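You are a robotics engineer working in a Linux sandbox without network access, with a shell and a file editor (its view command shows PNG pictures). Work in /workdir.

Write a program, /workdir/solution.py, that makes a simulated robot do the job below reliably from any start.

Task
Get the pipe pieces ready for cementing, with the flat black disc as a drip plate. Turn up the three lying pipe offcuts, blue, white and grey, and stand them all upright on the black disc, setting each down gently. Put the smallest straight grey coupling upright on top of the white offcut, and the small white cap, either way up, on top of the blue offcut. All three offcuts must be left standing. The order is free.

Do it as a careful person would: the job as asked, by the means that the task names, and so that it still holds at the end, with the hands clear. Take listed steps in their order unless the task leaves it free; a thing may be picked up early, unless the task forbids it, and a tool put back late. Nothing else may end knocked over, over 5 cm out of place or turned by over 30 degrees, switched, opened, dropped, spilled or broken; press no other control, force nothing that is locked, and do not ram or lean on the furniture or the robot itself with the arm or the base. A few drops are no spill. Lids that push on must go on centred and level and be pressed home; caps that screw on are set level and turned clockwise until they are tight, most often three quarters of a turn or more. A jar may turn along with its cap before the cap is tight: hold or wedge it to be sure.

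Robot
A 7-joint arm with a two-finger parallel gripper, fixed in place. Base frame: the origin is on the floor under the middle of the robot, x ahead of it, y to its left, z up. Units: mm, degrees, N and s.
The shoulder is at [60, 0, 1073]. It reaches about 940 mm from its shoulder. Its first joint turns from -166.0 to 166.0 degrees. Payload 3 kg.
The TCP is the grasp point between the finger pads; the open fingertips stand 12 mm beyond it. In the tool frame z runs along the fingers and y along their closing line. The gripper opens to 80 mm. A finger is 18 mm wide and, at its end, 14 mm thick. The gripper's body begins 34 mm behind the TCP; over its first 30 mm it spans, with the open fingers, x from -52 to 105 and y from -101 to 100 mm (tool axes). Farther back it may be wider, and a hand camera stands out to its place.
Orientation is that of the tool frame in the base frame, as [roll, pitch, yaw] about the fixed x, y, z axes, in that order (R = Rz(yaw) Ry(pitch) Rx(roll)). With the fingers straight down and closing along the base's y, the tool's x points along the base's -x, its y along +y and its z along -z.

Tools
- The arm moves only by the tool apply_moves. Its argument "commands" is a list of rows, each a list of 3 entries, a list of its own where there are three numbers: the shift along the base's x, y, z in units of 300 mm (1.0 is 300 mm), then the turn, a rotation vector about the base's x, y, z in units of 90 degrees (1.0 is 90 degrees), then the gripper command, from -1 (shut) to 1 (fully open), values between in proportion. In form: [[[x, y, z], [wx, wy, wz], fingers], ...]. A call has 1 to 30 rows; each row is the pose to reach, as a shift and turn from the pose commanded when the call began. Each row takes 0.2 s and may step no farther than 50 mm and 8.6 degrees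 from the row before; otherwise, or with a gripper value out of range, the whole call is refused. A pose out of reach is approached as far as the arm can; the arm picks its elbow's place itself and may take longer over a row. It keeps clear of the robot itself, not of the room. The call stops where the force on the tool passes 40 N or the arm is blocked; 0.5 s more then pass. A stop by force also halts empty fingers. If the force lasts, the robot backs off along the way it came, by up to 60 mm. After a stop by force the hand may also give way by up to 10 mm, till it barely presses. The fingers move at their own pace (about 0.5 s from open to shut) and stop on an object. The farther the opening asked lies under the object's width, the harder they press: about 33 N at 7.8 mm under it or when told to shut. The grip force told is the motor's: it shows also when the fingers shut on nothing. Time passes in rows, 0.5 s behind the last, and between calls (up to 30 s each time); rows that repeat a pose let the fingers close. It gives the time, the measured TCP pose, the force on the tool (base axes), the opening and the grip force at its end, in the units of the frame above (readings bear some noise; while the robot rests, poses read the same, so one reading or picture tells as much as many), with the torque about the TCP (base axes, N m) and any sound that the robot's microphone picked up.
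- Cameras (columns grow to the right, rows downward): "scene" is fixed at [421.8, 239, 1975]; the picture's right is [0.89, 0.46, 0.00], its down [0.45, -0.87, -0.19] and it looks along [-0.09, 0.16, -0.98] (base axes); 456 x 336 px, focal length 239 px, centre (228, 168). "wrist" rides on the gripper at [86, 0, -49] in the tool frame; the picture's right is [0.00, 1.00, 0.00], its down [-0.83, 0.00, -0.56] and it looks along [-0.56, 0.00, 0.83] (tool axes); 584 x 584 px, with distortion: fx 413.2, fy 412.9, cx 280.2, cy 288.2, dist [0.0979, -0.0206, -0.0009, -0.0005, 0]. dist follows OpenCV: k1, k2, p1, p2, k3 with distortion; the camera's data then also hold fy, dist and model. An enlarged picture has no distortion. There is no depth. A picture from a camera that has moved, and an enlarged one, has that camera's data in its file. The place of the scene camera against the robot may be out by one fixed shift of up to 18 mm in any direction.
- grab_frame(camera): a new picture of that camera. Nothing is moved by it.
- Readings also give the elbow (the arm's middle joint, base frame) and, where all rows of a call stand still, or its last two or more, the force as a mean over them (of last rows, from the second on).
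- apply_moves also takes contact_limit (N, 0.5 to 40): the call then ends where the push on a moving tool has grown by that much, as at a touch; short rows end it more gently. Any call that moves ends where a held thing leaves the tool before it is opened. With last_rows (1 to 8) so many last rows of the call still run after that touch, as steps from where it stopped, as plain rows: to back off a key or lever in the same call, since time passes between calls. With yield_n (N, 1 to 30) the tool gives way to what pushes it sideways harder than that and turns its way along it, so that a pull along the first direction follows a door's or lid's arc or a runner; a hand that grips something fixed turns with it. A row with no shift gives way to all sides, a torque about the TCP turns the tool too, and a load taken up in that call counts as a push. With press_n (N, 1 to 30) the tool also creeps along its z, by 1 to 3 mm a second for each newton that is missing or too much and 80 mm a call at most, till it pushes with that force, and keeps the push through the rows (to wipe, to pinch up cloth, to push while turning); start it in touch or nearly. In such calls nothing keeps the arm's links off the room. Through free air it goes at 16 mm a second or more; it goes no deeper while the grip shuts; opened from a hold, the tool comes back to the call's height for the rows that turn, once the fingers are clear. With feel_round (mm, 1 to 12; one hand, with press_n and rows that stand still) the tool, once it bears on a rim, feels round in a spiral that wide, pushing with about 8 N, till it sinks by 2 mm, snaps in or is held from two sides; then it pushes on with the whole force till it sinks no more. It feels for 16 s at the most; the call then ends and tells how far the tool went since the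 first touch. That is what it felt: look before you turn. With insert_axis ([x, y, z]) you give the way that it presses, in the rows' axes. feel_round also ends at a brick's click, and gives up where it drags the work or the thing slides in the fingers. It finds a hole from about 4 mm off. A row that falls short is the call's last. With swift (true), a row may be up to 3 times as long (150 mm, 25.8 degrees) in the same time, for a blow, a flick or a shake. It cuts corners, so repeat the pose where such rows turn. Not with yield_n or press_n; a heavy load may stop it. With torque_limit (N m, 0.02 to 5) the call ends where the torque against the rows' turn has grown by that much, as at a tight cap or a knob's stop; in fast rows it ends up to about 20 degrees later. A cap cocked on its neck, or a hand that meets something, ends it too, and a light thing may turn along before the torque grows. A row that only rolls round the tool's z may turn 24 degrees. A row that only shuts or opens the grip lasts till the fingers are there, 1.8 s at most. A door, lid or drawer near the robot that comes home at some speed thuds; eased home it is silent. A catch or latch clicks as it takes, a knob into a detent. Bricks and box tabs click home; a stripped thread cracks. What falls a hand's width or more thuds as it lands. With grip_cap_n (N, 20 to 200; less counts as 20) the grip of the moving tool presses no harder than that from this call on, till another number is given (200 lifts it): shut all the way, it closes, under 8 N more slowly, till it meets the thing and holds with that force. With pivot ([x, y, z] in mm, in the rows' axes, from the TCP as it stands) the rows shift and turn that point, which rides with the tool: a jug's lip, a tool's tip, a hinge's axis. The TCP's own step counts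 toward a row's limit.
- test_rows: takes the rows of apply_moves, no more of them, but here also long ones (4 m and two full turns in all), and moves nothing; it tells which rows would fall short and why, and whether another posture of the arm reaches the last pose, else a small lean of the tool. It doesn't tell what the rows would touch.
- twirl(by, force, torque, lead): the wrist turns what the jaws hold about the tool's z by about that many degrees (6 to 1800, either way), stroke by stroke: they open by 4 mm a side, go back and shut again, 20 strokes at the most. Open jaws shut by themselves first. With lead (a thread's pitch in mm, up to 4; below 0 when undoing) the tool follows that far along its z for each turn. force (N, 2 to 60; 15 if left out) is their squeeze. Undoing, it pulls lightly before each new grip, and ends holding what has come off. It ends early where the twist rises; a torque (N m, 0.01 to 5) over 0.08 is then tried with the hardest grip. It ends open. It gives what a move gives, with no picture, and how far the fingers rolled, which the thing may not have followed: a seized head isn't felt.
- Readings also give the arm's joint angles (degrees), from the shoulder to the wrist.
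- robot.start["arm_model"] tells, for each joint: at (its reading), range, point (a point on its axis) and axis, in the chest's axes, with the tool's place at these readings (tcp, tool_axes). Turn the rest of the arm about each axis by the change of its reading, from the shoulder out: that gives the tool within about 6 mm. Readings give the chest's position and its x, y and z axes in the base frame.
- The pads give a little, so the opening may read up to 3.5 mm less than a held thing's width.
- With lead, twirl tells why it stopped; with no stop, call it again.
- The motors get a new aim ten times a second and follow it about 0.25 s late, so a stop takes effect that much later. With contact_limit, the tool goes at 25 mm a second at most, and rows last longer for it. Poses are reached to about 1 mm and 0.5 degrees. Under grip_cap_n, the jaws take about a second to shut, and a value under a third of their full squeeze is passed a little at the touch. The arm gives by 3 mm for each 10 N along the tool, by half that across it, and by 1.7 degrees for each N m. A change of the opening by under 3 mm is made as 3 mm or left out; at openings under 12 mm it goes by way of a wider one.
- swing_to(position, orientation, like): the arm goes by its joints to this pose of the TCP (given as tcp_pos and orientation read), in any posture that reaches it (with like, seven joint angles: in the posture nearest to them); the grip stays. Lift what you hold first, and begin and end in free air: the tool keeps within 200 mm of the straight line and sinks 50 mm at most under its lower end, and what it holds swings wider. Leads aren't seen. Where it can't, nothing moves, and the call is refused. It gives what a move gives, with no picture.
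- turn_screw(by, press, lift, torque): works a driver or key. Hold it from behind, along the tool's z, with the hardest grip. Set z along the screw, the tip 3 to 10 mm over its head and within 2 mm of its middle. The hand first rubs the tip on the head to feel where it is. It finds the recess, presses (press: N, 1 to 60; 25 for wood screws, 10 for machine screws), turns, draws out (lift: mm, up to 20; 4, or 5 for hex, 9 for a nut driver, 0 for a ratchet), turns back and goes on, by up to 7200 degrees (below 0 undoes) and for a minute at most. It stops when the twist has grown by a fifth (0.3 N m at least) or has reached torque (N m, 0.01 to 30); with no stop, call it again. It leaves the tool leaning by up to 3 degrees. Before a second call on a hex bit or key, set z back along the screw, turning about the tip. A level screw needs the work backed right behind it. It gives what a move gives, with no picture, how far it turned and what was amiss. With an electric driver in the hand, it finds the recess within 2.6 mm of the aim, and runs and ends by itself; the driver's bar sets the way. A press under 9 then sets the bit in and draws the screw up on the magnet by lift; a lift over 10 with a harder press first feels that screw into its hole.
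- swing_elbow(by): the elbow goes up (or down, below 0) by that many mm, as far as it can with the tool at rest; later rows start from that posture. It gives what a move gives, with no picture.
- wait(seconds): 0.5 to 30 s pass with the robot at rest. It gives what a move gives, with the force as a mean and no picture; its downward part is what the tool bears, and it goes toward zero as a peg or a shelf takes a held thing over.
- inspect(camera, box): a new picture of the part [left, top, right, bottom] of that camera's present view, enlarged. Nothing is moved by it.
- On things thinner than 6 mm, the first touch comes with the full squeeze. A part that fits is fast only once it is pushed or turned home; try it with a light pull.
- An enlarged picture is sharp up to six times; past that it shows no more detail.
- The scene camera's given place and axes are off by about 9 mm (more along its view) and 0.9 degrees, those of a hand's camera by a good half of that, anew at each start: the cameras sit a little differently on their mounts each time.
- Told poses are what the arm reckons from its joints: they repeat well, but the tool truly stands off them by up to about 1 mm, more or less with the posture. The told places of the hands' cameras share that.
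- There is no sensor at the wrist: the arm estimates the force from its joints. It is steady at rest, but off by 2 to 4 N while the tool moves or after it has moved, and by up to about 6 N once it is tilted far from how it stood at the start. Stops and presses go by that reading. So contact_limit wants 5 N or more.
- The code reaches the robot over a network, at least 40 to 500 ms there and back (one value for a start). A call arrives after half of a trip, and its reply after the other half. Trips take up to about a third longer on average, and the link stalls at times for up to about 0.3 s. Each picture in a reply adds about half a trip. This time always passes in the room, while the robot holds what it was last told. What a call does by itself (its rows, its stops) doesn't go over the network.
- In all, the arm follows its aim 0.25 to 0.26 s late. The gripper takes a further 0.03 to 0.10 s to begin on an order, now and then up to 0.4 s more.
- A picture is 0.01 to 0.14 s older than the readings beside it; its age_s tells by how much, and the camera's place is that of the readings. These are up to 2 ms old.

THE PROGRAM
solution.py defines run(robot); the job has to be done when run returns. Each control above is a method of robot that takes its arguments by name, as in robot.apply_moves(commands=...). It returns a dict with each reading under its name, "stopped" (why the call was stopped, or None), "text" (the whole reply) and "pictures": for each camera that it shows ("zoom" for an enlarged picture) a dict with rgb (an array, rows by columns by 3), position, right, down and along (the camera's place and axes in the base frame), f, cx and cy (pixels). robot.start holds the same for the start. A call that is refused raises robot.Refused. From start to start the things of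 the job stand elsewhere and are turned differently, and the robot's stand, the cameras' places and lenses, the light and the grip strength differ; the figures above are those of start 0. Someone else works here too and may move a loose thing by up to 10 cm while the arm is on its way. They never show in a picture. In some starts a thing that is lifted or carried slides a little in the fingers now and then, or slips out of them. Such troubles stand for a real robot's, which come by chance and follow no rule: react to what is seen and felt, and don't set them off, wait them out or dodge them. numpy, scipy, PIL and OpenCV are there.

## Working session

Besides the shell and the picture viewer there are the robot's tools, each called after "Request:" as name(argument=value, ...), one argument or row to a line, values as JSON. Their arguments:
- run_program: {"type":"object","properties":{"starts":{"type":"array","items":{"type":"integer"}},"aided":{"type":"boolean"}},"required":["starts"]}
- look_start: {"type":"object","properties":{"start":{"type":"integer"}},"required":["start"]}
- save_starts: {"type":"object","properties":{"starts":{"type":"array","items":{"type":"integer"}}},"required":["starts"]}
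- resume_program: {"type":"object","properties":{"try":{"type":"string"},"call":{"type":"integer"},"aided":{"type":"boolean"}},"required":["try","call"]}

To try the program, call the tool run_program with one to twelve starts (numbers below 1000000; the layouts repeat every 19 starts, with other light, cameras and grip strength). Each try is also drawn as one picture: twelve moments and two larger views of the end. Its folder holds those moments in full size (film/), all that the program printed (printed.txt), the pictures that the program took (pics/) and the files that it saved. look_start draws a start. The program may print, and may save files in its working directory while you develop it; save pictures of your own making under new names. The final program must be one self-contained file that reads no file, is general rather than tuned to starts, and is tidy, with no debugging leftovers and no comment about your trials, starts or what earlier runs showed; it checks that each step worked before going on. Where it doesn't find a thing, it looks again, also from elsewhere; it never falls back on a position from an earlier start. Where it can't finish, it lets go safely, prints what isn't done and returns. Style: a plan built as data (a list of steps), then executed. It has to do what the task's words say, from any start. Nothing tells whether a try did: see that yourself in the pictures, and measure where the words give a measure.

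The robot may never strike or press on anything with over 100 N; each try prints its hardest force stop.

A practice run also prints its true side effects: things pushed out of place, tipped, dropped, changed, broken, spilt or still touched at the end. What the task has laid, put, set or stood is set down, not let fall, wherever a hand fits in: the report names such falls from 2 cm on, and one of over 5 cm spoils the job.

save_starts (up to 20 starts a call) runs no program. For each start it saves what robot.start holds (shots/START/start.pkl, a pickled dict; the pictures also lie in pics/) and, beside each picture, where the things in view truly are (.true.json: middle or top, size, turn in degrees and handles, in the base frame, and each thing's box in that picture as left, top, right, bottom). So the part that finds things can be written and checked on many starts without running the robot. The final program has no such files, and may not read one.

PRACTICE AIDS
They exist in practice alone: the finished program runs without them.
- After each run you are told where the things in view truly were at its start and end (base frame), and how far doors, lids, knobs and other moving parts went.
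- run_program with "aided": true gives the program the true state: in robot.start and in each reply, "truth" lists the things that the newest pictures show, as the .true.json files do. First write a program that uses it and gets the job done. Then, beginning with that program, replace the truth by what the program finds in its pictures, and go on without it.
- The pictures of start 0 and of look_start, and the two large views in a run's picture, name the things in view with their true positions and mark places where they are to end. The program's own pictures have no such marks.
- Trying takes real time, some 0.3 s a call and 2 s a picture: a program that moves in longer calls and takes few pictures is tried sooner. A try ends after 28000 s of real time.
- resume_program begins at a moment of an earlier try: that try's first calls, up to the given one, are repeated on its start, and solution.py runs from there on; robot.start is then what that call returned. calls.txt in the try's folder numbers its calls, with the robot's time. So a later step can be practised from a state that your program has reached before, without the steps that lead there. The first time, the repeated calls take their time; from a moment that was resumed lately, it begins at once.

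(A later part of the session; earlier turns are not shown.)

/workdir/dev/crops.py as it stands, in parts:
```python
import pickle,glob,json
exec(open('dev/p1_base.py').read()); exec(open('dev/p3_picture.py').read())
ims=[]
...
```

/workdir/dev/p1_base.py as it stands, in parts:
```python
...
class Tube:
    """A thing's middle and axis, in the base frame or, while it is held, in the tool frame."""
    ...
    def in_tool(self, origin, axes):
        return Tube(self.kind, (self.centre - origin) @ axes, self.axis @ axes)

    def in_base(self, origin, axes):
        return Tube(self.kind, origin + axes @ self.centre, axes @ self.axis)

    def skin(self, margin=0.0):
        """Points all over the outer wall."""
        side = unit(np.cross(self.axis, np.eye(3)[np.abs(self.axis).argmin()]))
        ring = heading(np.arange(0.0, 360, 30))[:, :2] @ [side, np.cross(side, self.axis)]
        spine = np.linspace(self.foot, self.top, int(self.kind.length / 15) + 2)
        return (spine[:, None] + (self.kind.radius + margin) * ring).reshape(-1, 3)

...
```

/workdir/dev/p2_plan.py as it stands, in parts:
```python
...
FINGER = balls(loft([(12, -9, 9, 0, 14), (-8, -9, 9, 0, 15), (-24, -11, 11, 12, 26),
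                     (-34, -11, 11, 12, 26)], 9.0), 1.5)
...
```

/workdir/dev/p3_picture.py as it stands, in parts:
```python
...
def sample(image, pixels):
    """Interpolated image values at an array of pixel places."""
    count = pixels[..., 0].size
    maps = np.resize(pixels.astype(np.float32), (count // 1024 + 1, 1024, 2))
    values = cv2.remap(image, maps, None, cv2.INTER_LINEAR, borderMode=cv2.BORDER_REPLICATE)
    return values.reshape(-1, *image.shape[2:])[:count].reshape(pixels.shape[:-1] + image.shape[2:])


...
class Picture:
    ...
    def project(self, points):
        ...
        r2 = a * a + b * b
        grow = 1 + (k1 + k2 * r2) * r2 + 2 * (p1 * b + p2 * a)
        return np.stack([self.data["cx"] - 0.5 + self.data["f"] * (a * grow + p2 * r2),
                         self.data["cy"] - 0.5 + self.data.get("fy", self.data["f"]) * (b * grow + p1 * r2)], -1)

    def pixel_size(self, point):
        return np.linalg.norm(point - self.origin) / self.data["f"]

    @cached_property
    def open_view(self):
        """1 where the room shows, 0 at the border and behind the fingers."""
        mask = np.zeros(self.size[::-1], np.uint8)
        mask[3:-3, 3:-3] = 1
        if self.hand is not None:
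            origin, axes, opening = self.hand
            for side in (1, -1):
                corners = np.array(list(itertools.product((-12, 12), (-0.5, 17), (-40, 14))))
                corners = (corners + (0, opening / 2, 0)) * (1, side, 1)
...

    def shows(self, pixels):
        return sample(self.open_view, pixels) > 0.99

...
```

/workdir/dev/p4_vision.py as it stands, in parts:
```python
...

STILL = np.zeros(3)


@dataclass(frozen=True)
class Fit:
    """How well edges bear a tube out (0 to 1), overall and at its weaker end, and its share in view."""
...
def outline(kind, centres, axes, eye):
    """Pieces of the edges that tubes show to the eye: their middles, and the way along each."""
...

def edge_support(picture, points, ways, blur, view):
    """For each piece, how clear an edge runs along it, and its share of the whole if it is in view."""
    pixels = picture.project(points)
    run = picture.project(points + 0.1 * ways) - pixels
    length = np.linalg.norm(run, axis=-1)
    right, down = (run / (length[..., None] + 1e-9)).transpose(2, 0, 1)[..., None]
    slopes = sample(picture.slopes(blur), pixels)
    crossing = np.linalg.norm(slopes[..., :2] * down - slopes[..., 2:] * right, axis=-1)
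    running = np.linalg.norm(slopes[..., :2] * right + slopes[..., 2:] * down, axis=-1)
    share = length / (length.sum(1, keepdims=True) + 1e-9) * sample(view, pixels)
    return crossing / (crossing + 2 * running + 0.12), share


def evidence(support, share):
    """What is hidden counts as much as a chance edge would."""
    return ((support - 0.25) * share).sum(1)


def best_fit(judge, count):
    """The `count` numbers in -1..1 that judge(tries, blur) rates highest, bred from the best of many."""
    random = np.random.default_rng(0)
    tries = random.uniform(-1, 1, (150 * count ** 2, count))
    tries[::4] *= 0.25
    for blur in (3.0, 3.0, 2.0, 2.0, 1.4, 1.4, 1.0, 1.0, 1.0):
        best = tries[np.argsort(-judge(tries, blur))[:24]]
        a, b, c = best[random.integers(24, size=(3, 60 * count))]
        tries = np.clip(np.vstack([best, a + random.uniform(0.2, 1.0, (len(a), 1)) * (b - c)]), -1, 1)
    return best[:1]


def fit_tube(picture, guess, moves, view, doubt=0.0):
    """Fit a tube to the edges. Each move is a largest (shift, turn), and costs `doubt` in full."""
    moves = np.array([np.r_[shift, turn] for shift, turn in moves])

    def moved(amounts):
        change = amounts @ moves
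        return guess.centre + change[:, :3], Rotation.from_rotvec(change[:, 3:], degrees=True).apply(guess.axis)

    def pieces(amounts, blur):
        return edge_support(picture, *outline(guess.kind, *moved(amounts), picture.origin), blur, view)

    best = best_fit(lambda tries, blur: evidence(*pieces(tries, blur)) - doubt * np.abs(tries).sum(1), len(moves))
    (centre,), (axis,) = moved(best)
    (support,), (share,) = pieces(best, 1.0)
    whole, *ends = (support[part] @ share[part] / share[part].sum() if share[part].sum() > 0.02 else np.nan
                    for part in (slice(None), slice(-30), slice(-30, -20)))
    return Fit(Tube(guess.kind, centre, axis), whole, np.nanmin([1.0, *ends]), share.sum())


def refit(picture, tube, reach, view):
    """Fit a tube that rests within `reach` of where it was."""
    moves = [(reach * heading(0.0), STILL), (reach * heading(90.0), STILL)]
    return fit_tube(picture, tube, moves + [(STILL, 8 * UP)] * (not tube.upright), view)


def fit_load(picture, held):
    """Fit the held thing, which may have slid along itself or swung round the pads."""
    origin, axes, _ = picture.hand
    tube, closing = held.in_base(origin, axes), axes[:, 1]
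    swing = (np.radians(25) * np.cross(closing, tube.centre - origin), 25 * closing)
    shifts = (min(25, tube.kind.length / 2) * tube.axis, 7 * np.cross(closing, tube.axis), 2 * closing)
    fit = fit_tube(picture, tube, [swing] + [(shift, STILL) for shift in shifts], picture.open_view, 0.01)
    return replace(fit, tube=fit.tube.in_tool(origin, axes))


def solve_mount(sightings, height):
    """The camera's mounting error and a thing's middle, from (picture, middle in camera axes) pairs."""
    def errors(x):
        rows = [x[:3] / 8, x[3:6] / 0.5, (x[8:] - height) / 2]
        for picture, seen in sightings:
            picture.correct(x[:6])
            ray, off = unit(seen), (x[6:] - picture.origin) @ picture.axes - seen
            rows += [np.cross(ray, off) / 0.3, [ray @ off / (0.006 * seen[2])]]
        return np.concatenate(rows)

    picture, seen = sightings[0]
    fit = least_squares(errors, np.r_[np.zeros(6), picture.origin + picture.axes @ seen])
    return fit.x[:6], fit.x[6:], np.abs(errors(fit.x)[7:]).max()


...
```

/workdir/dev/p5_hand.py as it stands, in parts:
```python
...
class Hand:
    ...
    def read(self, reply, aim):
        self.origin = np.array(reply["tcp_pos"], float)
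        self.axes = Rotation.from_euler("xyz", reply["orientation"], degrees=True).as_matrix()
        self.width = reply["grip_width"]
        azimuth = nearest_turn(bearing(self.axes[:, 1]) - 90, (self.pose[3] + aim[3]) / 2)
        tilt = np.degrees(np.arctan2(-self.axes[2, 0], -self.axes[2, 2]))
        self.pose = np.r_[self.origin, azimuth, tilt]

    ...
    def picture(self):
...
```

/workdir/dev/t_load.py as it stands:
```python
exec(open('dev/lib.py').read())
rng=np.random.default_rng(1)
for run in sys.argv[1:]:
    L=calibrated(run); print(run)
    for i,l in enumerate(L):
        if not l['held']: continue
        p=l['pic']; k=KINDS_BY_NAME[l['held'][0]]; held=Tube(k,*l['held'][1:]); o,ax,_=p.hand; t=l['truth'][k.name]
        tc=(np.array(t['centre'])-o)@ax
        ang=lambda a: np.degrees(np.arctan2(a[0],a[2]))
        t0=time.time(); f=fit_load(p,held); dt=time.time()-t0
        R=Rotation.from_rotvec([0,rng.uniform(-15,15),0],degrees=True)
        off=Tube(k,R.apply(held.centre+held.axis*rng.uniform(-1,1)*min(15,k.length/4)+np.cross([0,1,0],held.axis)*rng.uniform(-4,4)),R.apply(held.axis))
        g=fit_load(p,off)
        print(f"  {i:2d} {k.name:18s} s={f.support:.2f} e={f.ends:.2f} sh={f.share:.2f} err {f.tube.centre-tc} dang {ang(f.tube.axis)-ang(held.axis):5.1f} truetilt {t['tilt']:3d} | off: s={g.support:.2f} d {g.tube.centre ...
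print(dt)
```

View /workdir/pics/sheet.png

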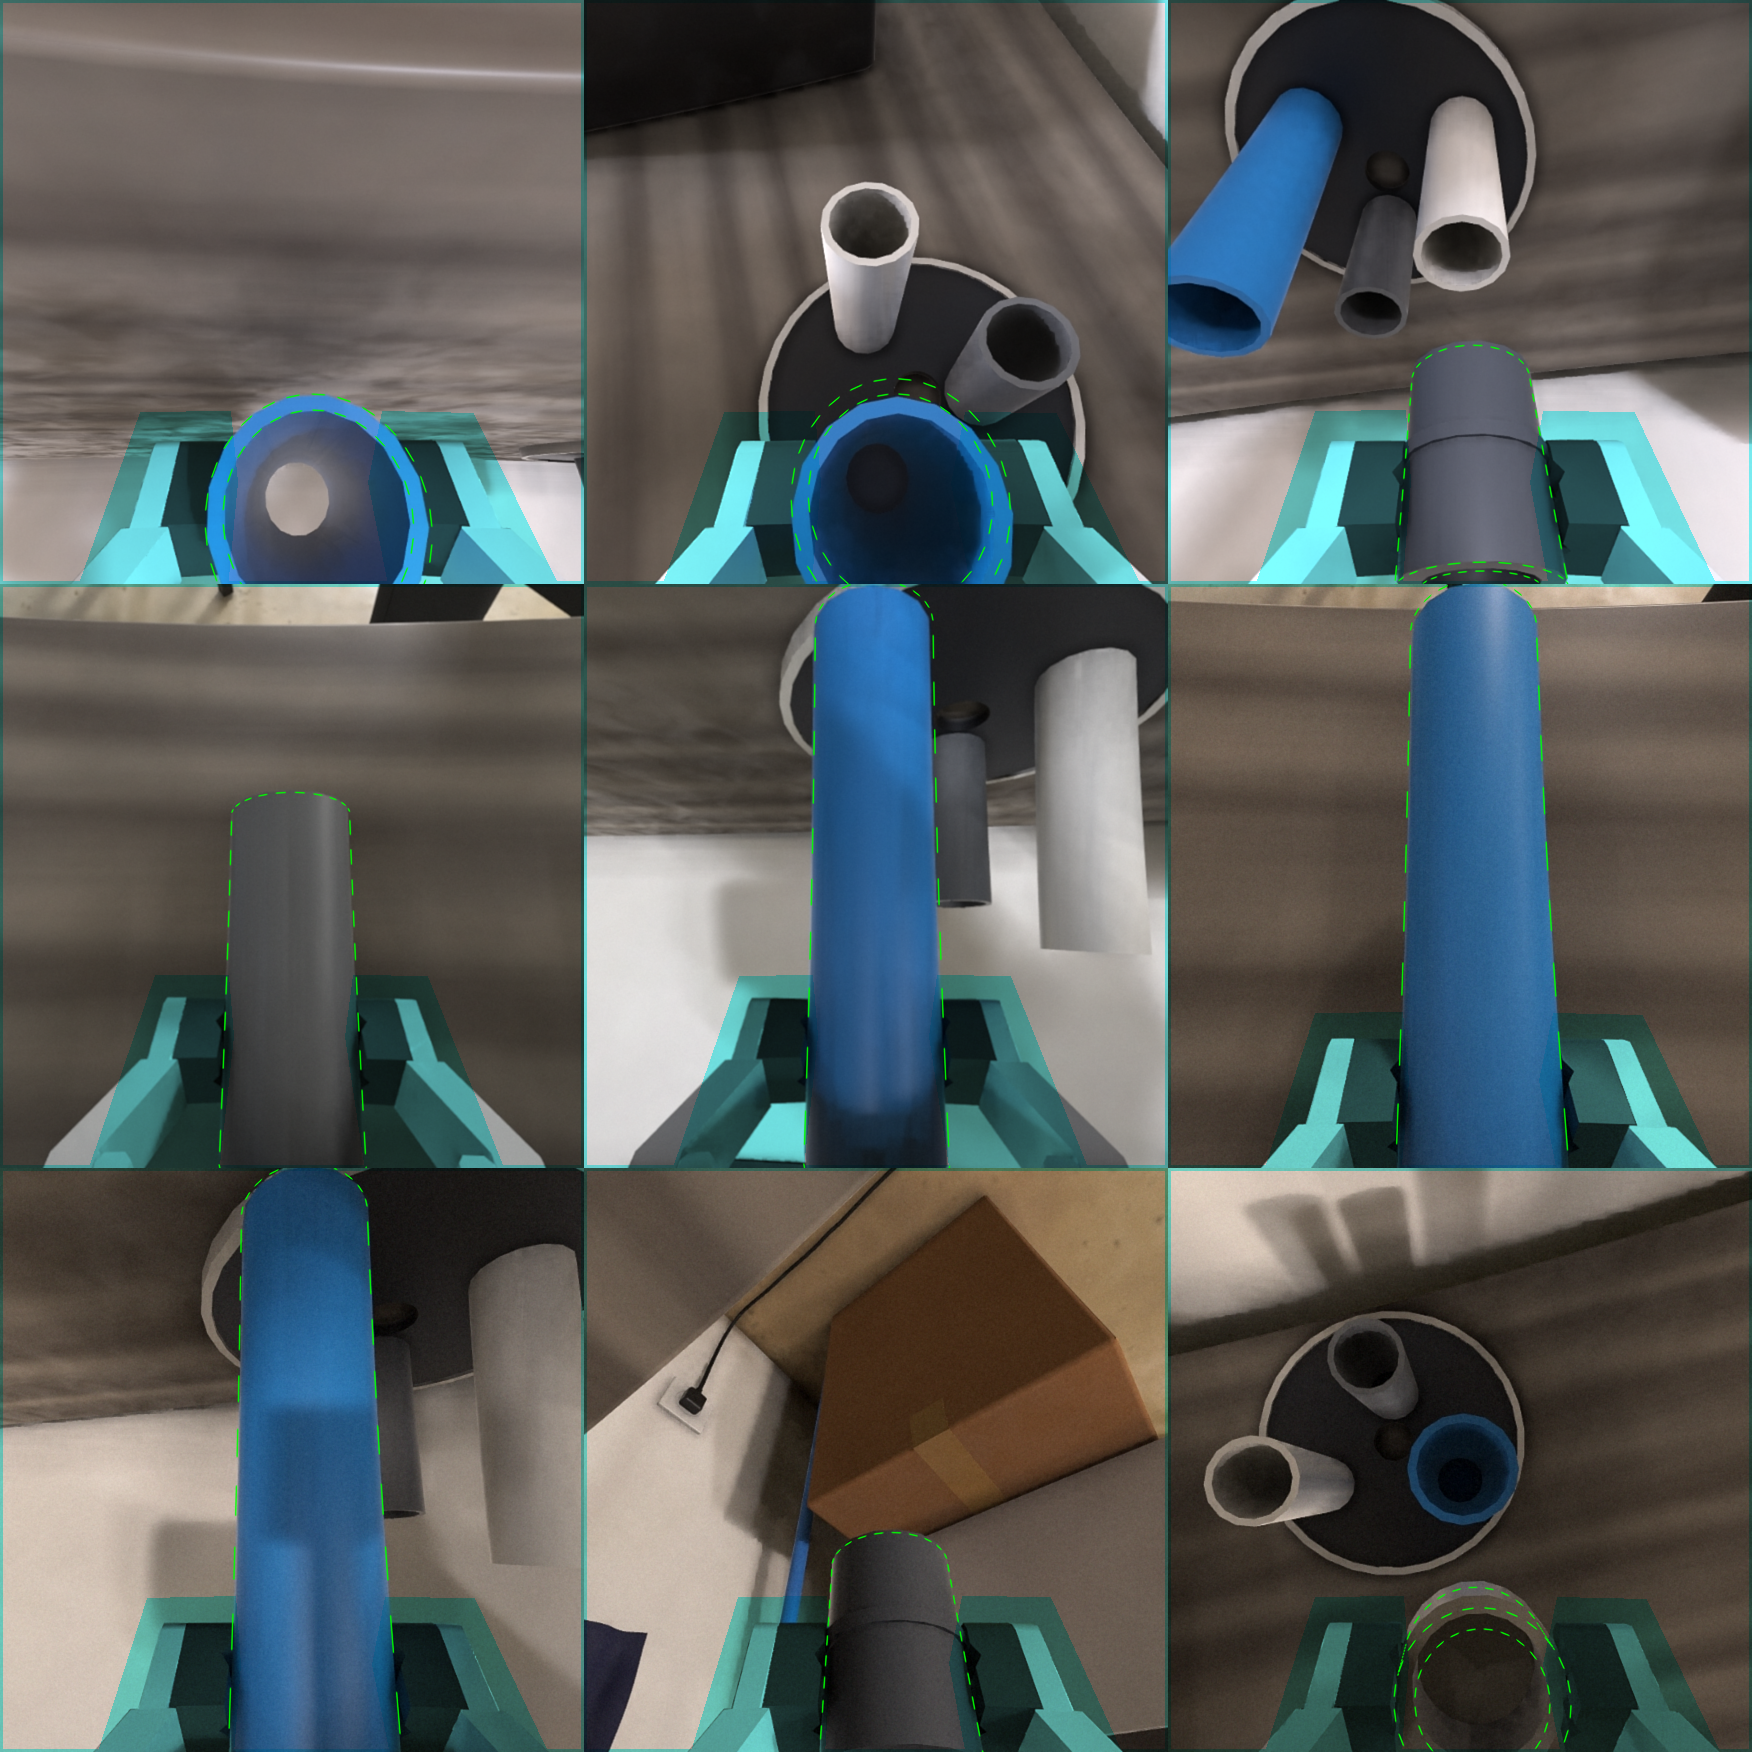

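```bash
cd /workdir; python - <<'EOF'
p='dev/p3_picture.py'; s=open(p).read()
a=s.index("    @cached_property\n    def open_view"); b=s.index("    def shows(")
s=s[:a]+'''    def cover(self, mask, points):
        if ((points - self.origin) @ self.axes[:, 2]).min() > 15:
            cv2.fillConvexPoly(mask, cv2.convexHull(self.project(points).round().astype(np.int32)), 0)

    @cached_property
    def open_view(self):
        """1 where the room shows, 0 at the border and behind the fingers."""
        mask = np.zeros(self.size[::-1], np.float32)
        mask[3:-3, 3:-3] = 1
        if self.hand is not None:
            origin, axes, opening = self.hand
            finger = FINGER[:, :3] * 1.1 + (0, opening / 2 + 1, 0)
            for side in (1, -1):
                self.cover(mask, origin + finger * (1, side, 1) @ axes.T)
        return mask

    def view_past(self, tubes):
        """The open view without what these tubes hide."""
        mask = self.open_view.copy()
        for tube in tubes:
            self.cover(mask, tube.skin(1.0))
        return mask

'''+s[b:]
open(p,'w').write(s)
p='dev/p4_vision.py'; s=open(p).read()
a=s.index("def edge_support("); b=s.index("def best_fit(")
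s=s[:a]+'''def edge_support(picture, points, ways, blur, view):
    """For each piece: how clear an edge runs along it, its weight, and whether it is in view."""
    pixels = picture.project(points)
    run = picture.project(points + 0.1 * ways) - pixels
    length = np.linalg.norm(run, axis=-1)
    right, down = (run / (length[..., None] + 1e-9)).transpose(2, 0, 1)[..., None]
    slopes = sample(picture.slopes(blur), pixels)
    crossing = np.linalg.norm(slopes[..., :2] * down - slopes[..., 2:] * right, axis=-1)
    running = np.linalg.norm(slopes[..., :2] * right + slopes[..., 2:] * down, axis=-1)
    return crossing / (crossing + 2 * running + 0.12), np.sqrt(length), sample(view, pixels)


def evidence(support, weight, seen, counted=1.0):
    """Mean support of the counted pieces; a hidden one gets as much as a chance edge would."""
    weight = weight * counted
    return (weight * (seen * support + (1 - seen) * 0.25)).sum(1) / (weight.sum(1) + 1e-9)


'''+s[b:]
a=s.index("def fit_tube("); b=s.index("def refit(")
s=s[:a]+'''def fit_tube(picture, guess, moves, view, doubt=0.0):
    """Fit a tube to the edges. Each move is a largest (shift, turn), and costs `doubt` in full."""
    moves = np.array([np.r_[shift, turn] for shift, turn in moves])

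    def moved(amounts):
        change = amounts @ moves
        return guess.centre + change[:, :3], Rotation.from_rotvec(change[:, 3:], degrees=True).apply(guess.axis)

    def pieces(amounts, blur):
        return edge_support(picture, *outline(guess.kind, *moved(amounts), picture.origin), blur, view)

    counted = pieces(np.zeros((1, len(moves))), 1.0)[2]
    best = best_fit(lambda tries, blur: evidence(*pieces(tries, blur), counted) - doubt * np.abs(tries).sum(1),
                    len(moves))
    (centre,), (axis,) = moved(best)
    (support,), (weight,), (seen,) = pieces(best, 1.0)
    share = weight * seen / weight.sum()
    ends = [support[end] @ share[end] / share[end].sum() for end in (NEAR_END, FAR_END) if share[end].sum() > 0.05]
    return Fit(Tube(guess.kind, centre, axis), support @ share / max(share.sum(), 1e-3),
               min(ends, default=0.0), share.sum())


'''+s[b:]
s=s.replace("STILL = np.zeros(3)\n","STILL = np.zeros(3)\nNEAR_END, FAR_END = slice(-30), slice(-30, -20)          # among the pieces of an outline\n")
a=s.index("def fit_load("); b=s.index("def solve_mount(")
s=s[:a]+'''def fit_load(picture, held):
    """Fit the held thing; that it has slid or swung round the pads is believed only on clear signs."""
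    origin, axes, _ = picture.hand
    tube, closing = held.in_base(origin, axes), axes[:, 1]
    across = np.cross(closing, tube.axis)
    firm = [(2 * way, STILL) for way in (tube.axis, across, closing)]
    loose = [(min(20, tube.kind.length / 2) * tube.axis, STILL), (6 * across, STILL), firm[2],
             (np.radians(20) * np.cross(closing, tube.centre - origin), 20 * closing)]
    near, far = (fit_tube(picture, tube, moves, picture.open_view, 0.02) for moves in (firm, loose))
    fit = far if far.support > near.support + 0.05 else near
    return replace(fit, tube=fit.tube.in_tool(origin, axes))


'''+s[b:]
open(p,'w').write(s)
EOF
python dev/t_load.py runs/010_start[012] 2>&1 | grep -v Warn
```

```text
runs/010_start0
  10 grey offcut        s=0.66 e=0.63 sh=0.57 err [-0.45  0.08  0.96] dang   0.0 truetilt  90 | off: s=0.64 d [ 0.09 -0.02 -0.63]  -0.1
  11 grey offcut        s=0.53 e=0.43 sh=0.58 err [-0.56  0.93  1.31] dang   0.0 truetilt 180 | off: s=0.53 d [-0.08 -0.07  0.72]  -1.1
  12 grey offcut        s=0.50 e=0.31 sh=0.61 err [-1.07  0.81  1.59] dang   0.0 truetilt 180 | off: s=0.51 d [0.07 0.05 0.13]  -1.1
  16 white offcut       s=0.55 e=0.47 sh=0.58 err [-0.79 -0.29 -0.51] dang  -0.0 truetilt  90 | off: s=0.56 d [ 0.58 -0.02 -0.04]  -1.5
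  17 white offcut       s=0.54 e=0.49 sh=0.59 err [-0.37  0.3   0.6 ] dang  -0.0 truetilt 179 | off: s=0.54 d [-0.32 -0.04 -0.02]   0.8
  18 white offcut       s=0.52 e=0.70 sh=0.57 err [-0.21  0.36 -0.63] dang  -0.0 truetilt 179 | off: s=0.58 d [ 1.41 -0.14  0.15]  -3.6
  22 blue offcut        s=0.79 e=0.79 sh=0.37 err [-1.49  0.57  0.77] dang   0.0 truetilt  90 | off: s=0.76 d [-4.23  0.12 -9.04]  -9.2
  23 blue offcut        s=0.72 e=0.72 sh=0.35 err [-2.53  0.04 -1.82] dang   0.0 truetilt   4 | off: s=0.74 d [-2.12  0.31 -7.47]  -6.6
  24 blue offcut        s=0.77 e=0.77 sh=0.37 err [-4.06  0.49 -4.93] dang  -2.8 truetilt   4 | off: s=0.77 d [ 9.69 -0.1  11.4 ]  13.5
  28 smallest coupling  s=0.57 e=0.60 sh=0.57 err [-0.38  0.18  0.45] dang   0.0 truetilt   0 | off: s=0.57 d [-0.5  -0.04  0.36]   0.4
  29 smallest coupling  s=0.61 e=0.63 sh=0.56 err [ 0.83  0.22 -0.47] dang   0.0 truetilt   3 | off: s=0.51 d [-3.72  0.18  5.2 ]  12.2
  30 smallest coupling  s=0.63 e=0.64 sh=0.55 err [-0.09  1.17 -0.77] dang   0.0 truetilt   3 | off: s=0.46 d [-0.99 -0.12 -0.08]   8.3
  34 white cap          s=0.54 e=0.45 sh=0.73 err [-0.51  0.85 -0.1 ] dang   0.0 truetilt   0 | off: s=0.56 d [-0.21  0.08  0.01]  -1.3
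  35 white cap          s=0.49 e=0.45 sh=0.73 err [ 0.58 -0.57  0.53] dang   0.0 truetilt   0 | off: s=0.52 d [ 0.01  0.21 -0.29]  -1.8
  36 white cap          s=0.50 e=0.43 sh=0.71 err [ 0.9  -0.39  0.17] dang   0.0 truetilt   0 | off: s=0.53 d [ 0.43 -0.01 -0.58]  -2.0
runs/010_start1
  10 grey offcut        s=0.62 e=0.59 sh=0.67 err [-0.53 -0.37  0.48] dang   0.0 truetilt  90 | off: s=0.60 d [-0.28  0.01 -0.23]   0.3
  11 grey offcut        s=0.59 e=0.60 sh=0.70 err [-1.63 -0.36  1.59] dang   0.0 truetilt 179 | off: s=0.58 d [-0.78  0.25  1.8 ]  -0.8
  12 grey offcut        s=0.53 e=0.41 sh=0.71 err [-1.19 -0.94  1.64] dang   0.0 truetilt 180 | off: s=0.51 d [-0.85  0.12  2.24]   1.7
  16 white offcut       s=0.71 e=0.70 sh=0.69 err [-0.59 -0.51  0.25] dang   0.0 truetilt  90 | off: s=0.69 d [-0.31  0.08  1.67]   0.2
  17 white offcut       s=0.62 e=0.77 sh=0.72 err [-0.99 -0.35  2.01] dang   0.0 truetilt 179 | off: s=0.61 d [-0.42  0.09  0.37]   1.5
  18 white offcut       s=0.59 e=0.74 sh=0.67 err [-1.41  0.35  0.48] dang   0.0 truetilt 180 | off: s=0.58 d [-0.44 -0.05  1.23]   1.5
  22 blue offcut        s=0.84 e=0.75 sh=0.74 err [-0.59  0.37  1.17] dang   0.0 truetilt  90 | off: s=0.69 d [-12.78  -0.18 -12.68]   0.1
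  23 blue offcut        s=0.81 e=0.79 sh=0.76 err [-1.61  0.47  1.03] dang   0.0 truetilt 179 | off: s=0.82 d [-0.33 -0.06  0.76]   0.6
  24 blue offcut        s=0.82 e=0.77 sh=0.69 err [-0.87 -0.32  0.53] dang   0.0 truetilt 179 | off: s=0.68 d [ 8.23 -0.13 10.46]   2.0
  28 smallest coupling  s=0.58 e=0.54 sh=0.88 err [-0.54 -0.25  0.52] dang   0.0 truetilt   1 | off: s=0.57 d [-0.65  0.09  0.35]   0.1
  29 smallest coupling  s=0.64 e=0.67 sh=0.89 err [-0.35 -0.54  0.37] dang   0.0 truetilt   0 | off: s=0.65 d [-1.24 -0.1   0.63]   0.0
  30 smallest coupling  s=0.66 e=0.66 sh=0.88 err [-0.08 -0.49  0.17] dang   0.0 truetilt   1 | off: s=0.54 d [-1.73  0.11  1.63]   2.3
  36 white cap          s=0.49 e=0.47 sh=0.92 err [-0.09  0.03  1.01] dang   0.0 truetilt   0 | off: s=0.49 d [ 0.16  0.   -0.19]  -1.1
  37 white cap          s=0.54 e=0.51 sh=0.93 err [ 0.06 -0.59  0.35] dang   0.0 truetilt   0 | off: s=0.54 d [-0.4  -0.04  0.2 ]  -1.5
  38 white cap          s=0.54 e=0.49 sh=0.92 err [ 0.14 -0.66  0.71] dang   0.0 truetilt   0 | off: s=0.47 d [-0.51  0.02 -0.11]  -8.3
runs/010_start2
  10 grey offcut        s=0.64 e=0.61 sh=0.52 err [-0.49 -0.61  0.98] dang   0.0 truetilt  90 | off: s=0.65 d [0.07 0.02 0.04]  -1.1
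  14 grey offcut        s=0.66 e=0.63 sh=0.55 err [-0.43  0.04  1.1 ] dang   0.0 truetilt  90 | off: s=0.62 d [0.23 0.21 0.62]  -3.3
  18 grey offcut        s=0.63 e=0.65 sh=0.50 err [-1.2   0.37  0.89] dang   0.0 truetilt  90 | off: s=0.53 d [ 1.54  0.14 -1.77]  -8.1
  19 grey offcut        s=0.49 e=0.42 sh=0.51 err [-1.19 -0.21  1.57] dang   0.0 truetilt   0 | off: s=0.52 d [-0.42  0.08  0.67]   0.9
  20 grey offcut        s=0.51 e=0.39 sh=0.55 err [-1.35 -0.07  1.88] dang   0.0 truetilt   1 | off: s=0.51 d [-0.47 -0.04  1.22]   1.2
  24 white offcut       s=0.74 e=0.68 sh=0.61 err [-0.74 -0.09  0.53] dang   0.0 truetilt  89 | off: s=0.71 d [ 0.19 -0.05 -0.32]  -0.4
  25 white offcut       s=0.58 e=0.60 sh=0.61 err [-1.31  0.32  0.45] dang   0.0 truetilt 180 | off: s=0.54 d [-0.65  0.02  0.45]   1.9
  26 white offcut       s=0.60 e=0.74 sh=0.60 err [-0.5   0.11  0.39] dang   0.0 truetilt 180 | off: s=0.62 d [0.16 0.01 0.81]  -0.9
  30 blue offcut        s=0.84 e=0.83 sh=0.60 err [-0.84 -0.05  1.42] dang   0.0 truetilt  90 | off: s=0.81 d [7.43 0.03 8.55]  -1.6
  31 blue offcut        s=0.82 e=0.75 sh=0.59 err [-1.08 -0.2   1.53] dang   0.0 truetilt 180 | off: s=0.81 d [-0.49  0.15  1.34]  -0.5
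  32 blue offcut        s=0.82 e=0.79 sh=0.57 err [-0.38 -0.34  0.49] dang   0.0 truetilt 180 | off: s=0.82 d [-1.09  0.1   0.2 ]   0.8
  36 smallest coupling  s=0.46 e=0.51 sh=0.37 err [0.42 0.06 0.53] dang   0.0 truetilt   0 | off: s=0.49 d [-0.1   0.01  0.21]  -0.7
  37 smallest coupling  s=0.65 e=0.69 sh=0.31 err [ 0.68 -0.59 -0.84] dang  -1.3 truetilt   0 | off: s=0.61 d [ 0.76  0.08 -0.44]  -2.2
  38 smallest coupling  s=0.61 e=0.40 sh=0.39 err [-0.41  0.29  0.47] dang   0.0 truetilt   0 | off: s=0.64 d [ 0.32 -0.02 -0.18]  -0.9
  45 white cap          s=0.47 e=0.39 sh=0.69 err [-1.35  0.4   1.87] dang   0.0 truetilt   0 | off: s=0.50 d [-1.34  0.1   0.91]  -2.3
  46 white cap          s=0.53 e=0.48 sh=0.68 err [ 1.   -0.55  0.11] dang  -3.1 truetilt   2 | off: s=0.47 d [-2.94  0.21  2.47]   0.6
  47 white cap          s=0.56 e=0.48 sh=0.68 err [0.83 0.38 0.05] dang  -3.6 truetilt   2 | off: s=0.56 d [-0.11  0.    0.17]   0.4
0.2425246238708496
```

```bash
cd /workdir; ls; wc -l dev/*.py; cat dev/mk.sh
```

```text
__pycache__
dev
pics
runs
shots
solution.py
start0
   65 dev/aided.py
   20 dev/crops.py
   39 dev/lib.py
   56 dev/m1.py
  224 dev/p1_base.py
  268 dev/p2_plan.py
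  101 dev/p3_picture.py
  209 dev/p4_vision.py
   89 dev/p5_hand.py
  146 dev/p6_job.py
    7 dev/sheet.py
    8 dev/t_bench.py
   17 dev/t_cal.py
   24 dev/t_col.py
   24 dev/t_dim.py
   23 dev/t_drift.py
    7 dev/t_ik.py
   15 dev/t_load.py
    8 dev/t_load2.py
    6 dev/t_ov.py
   18 dev/t_search.py
 1374 total
#!/bin/bash
cd /workdir; cat dev/p[1-6]_*.py "$@" > solution.py; python -c "import ast;ast.parse(open('solution.py').read())"
```

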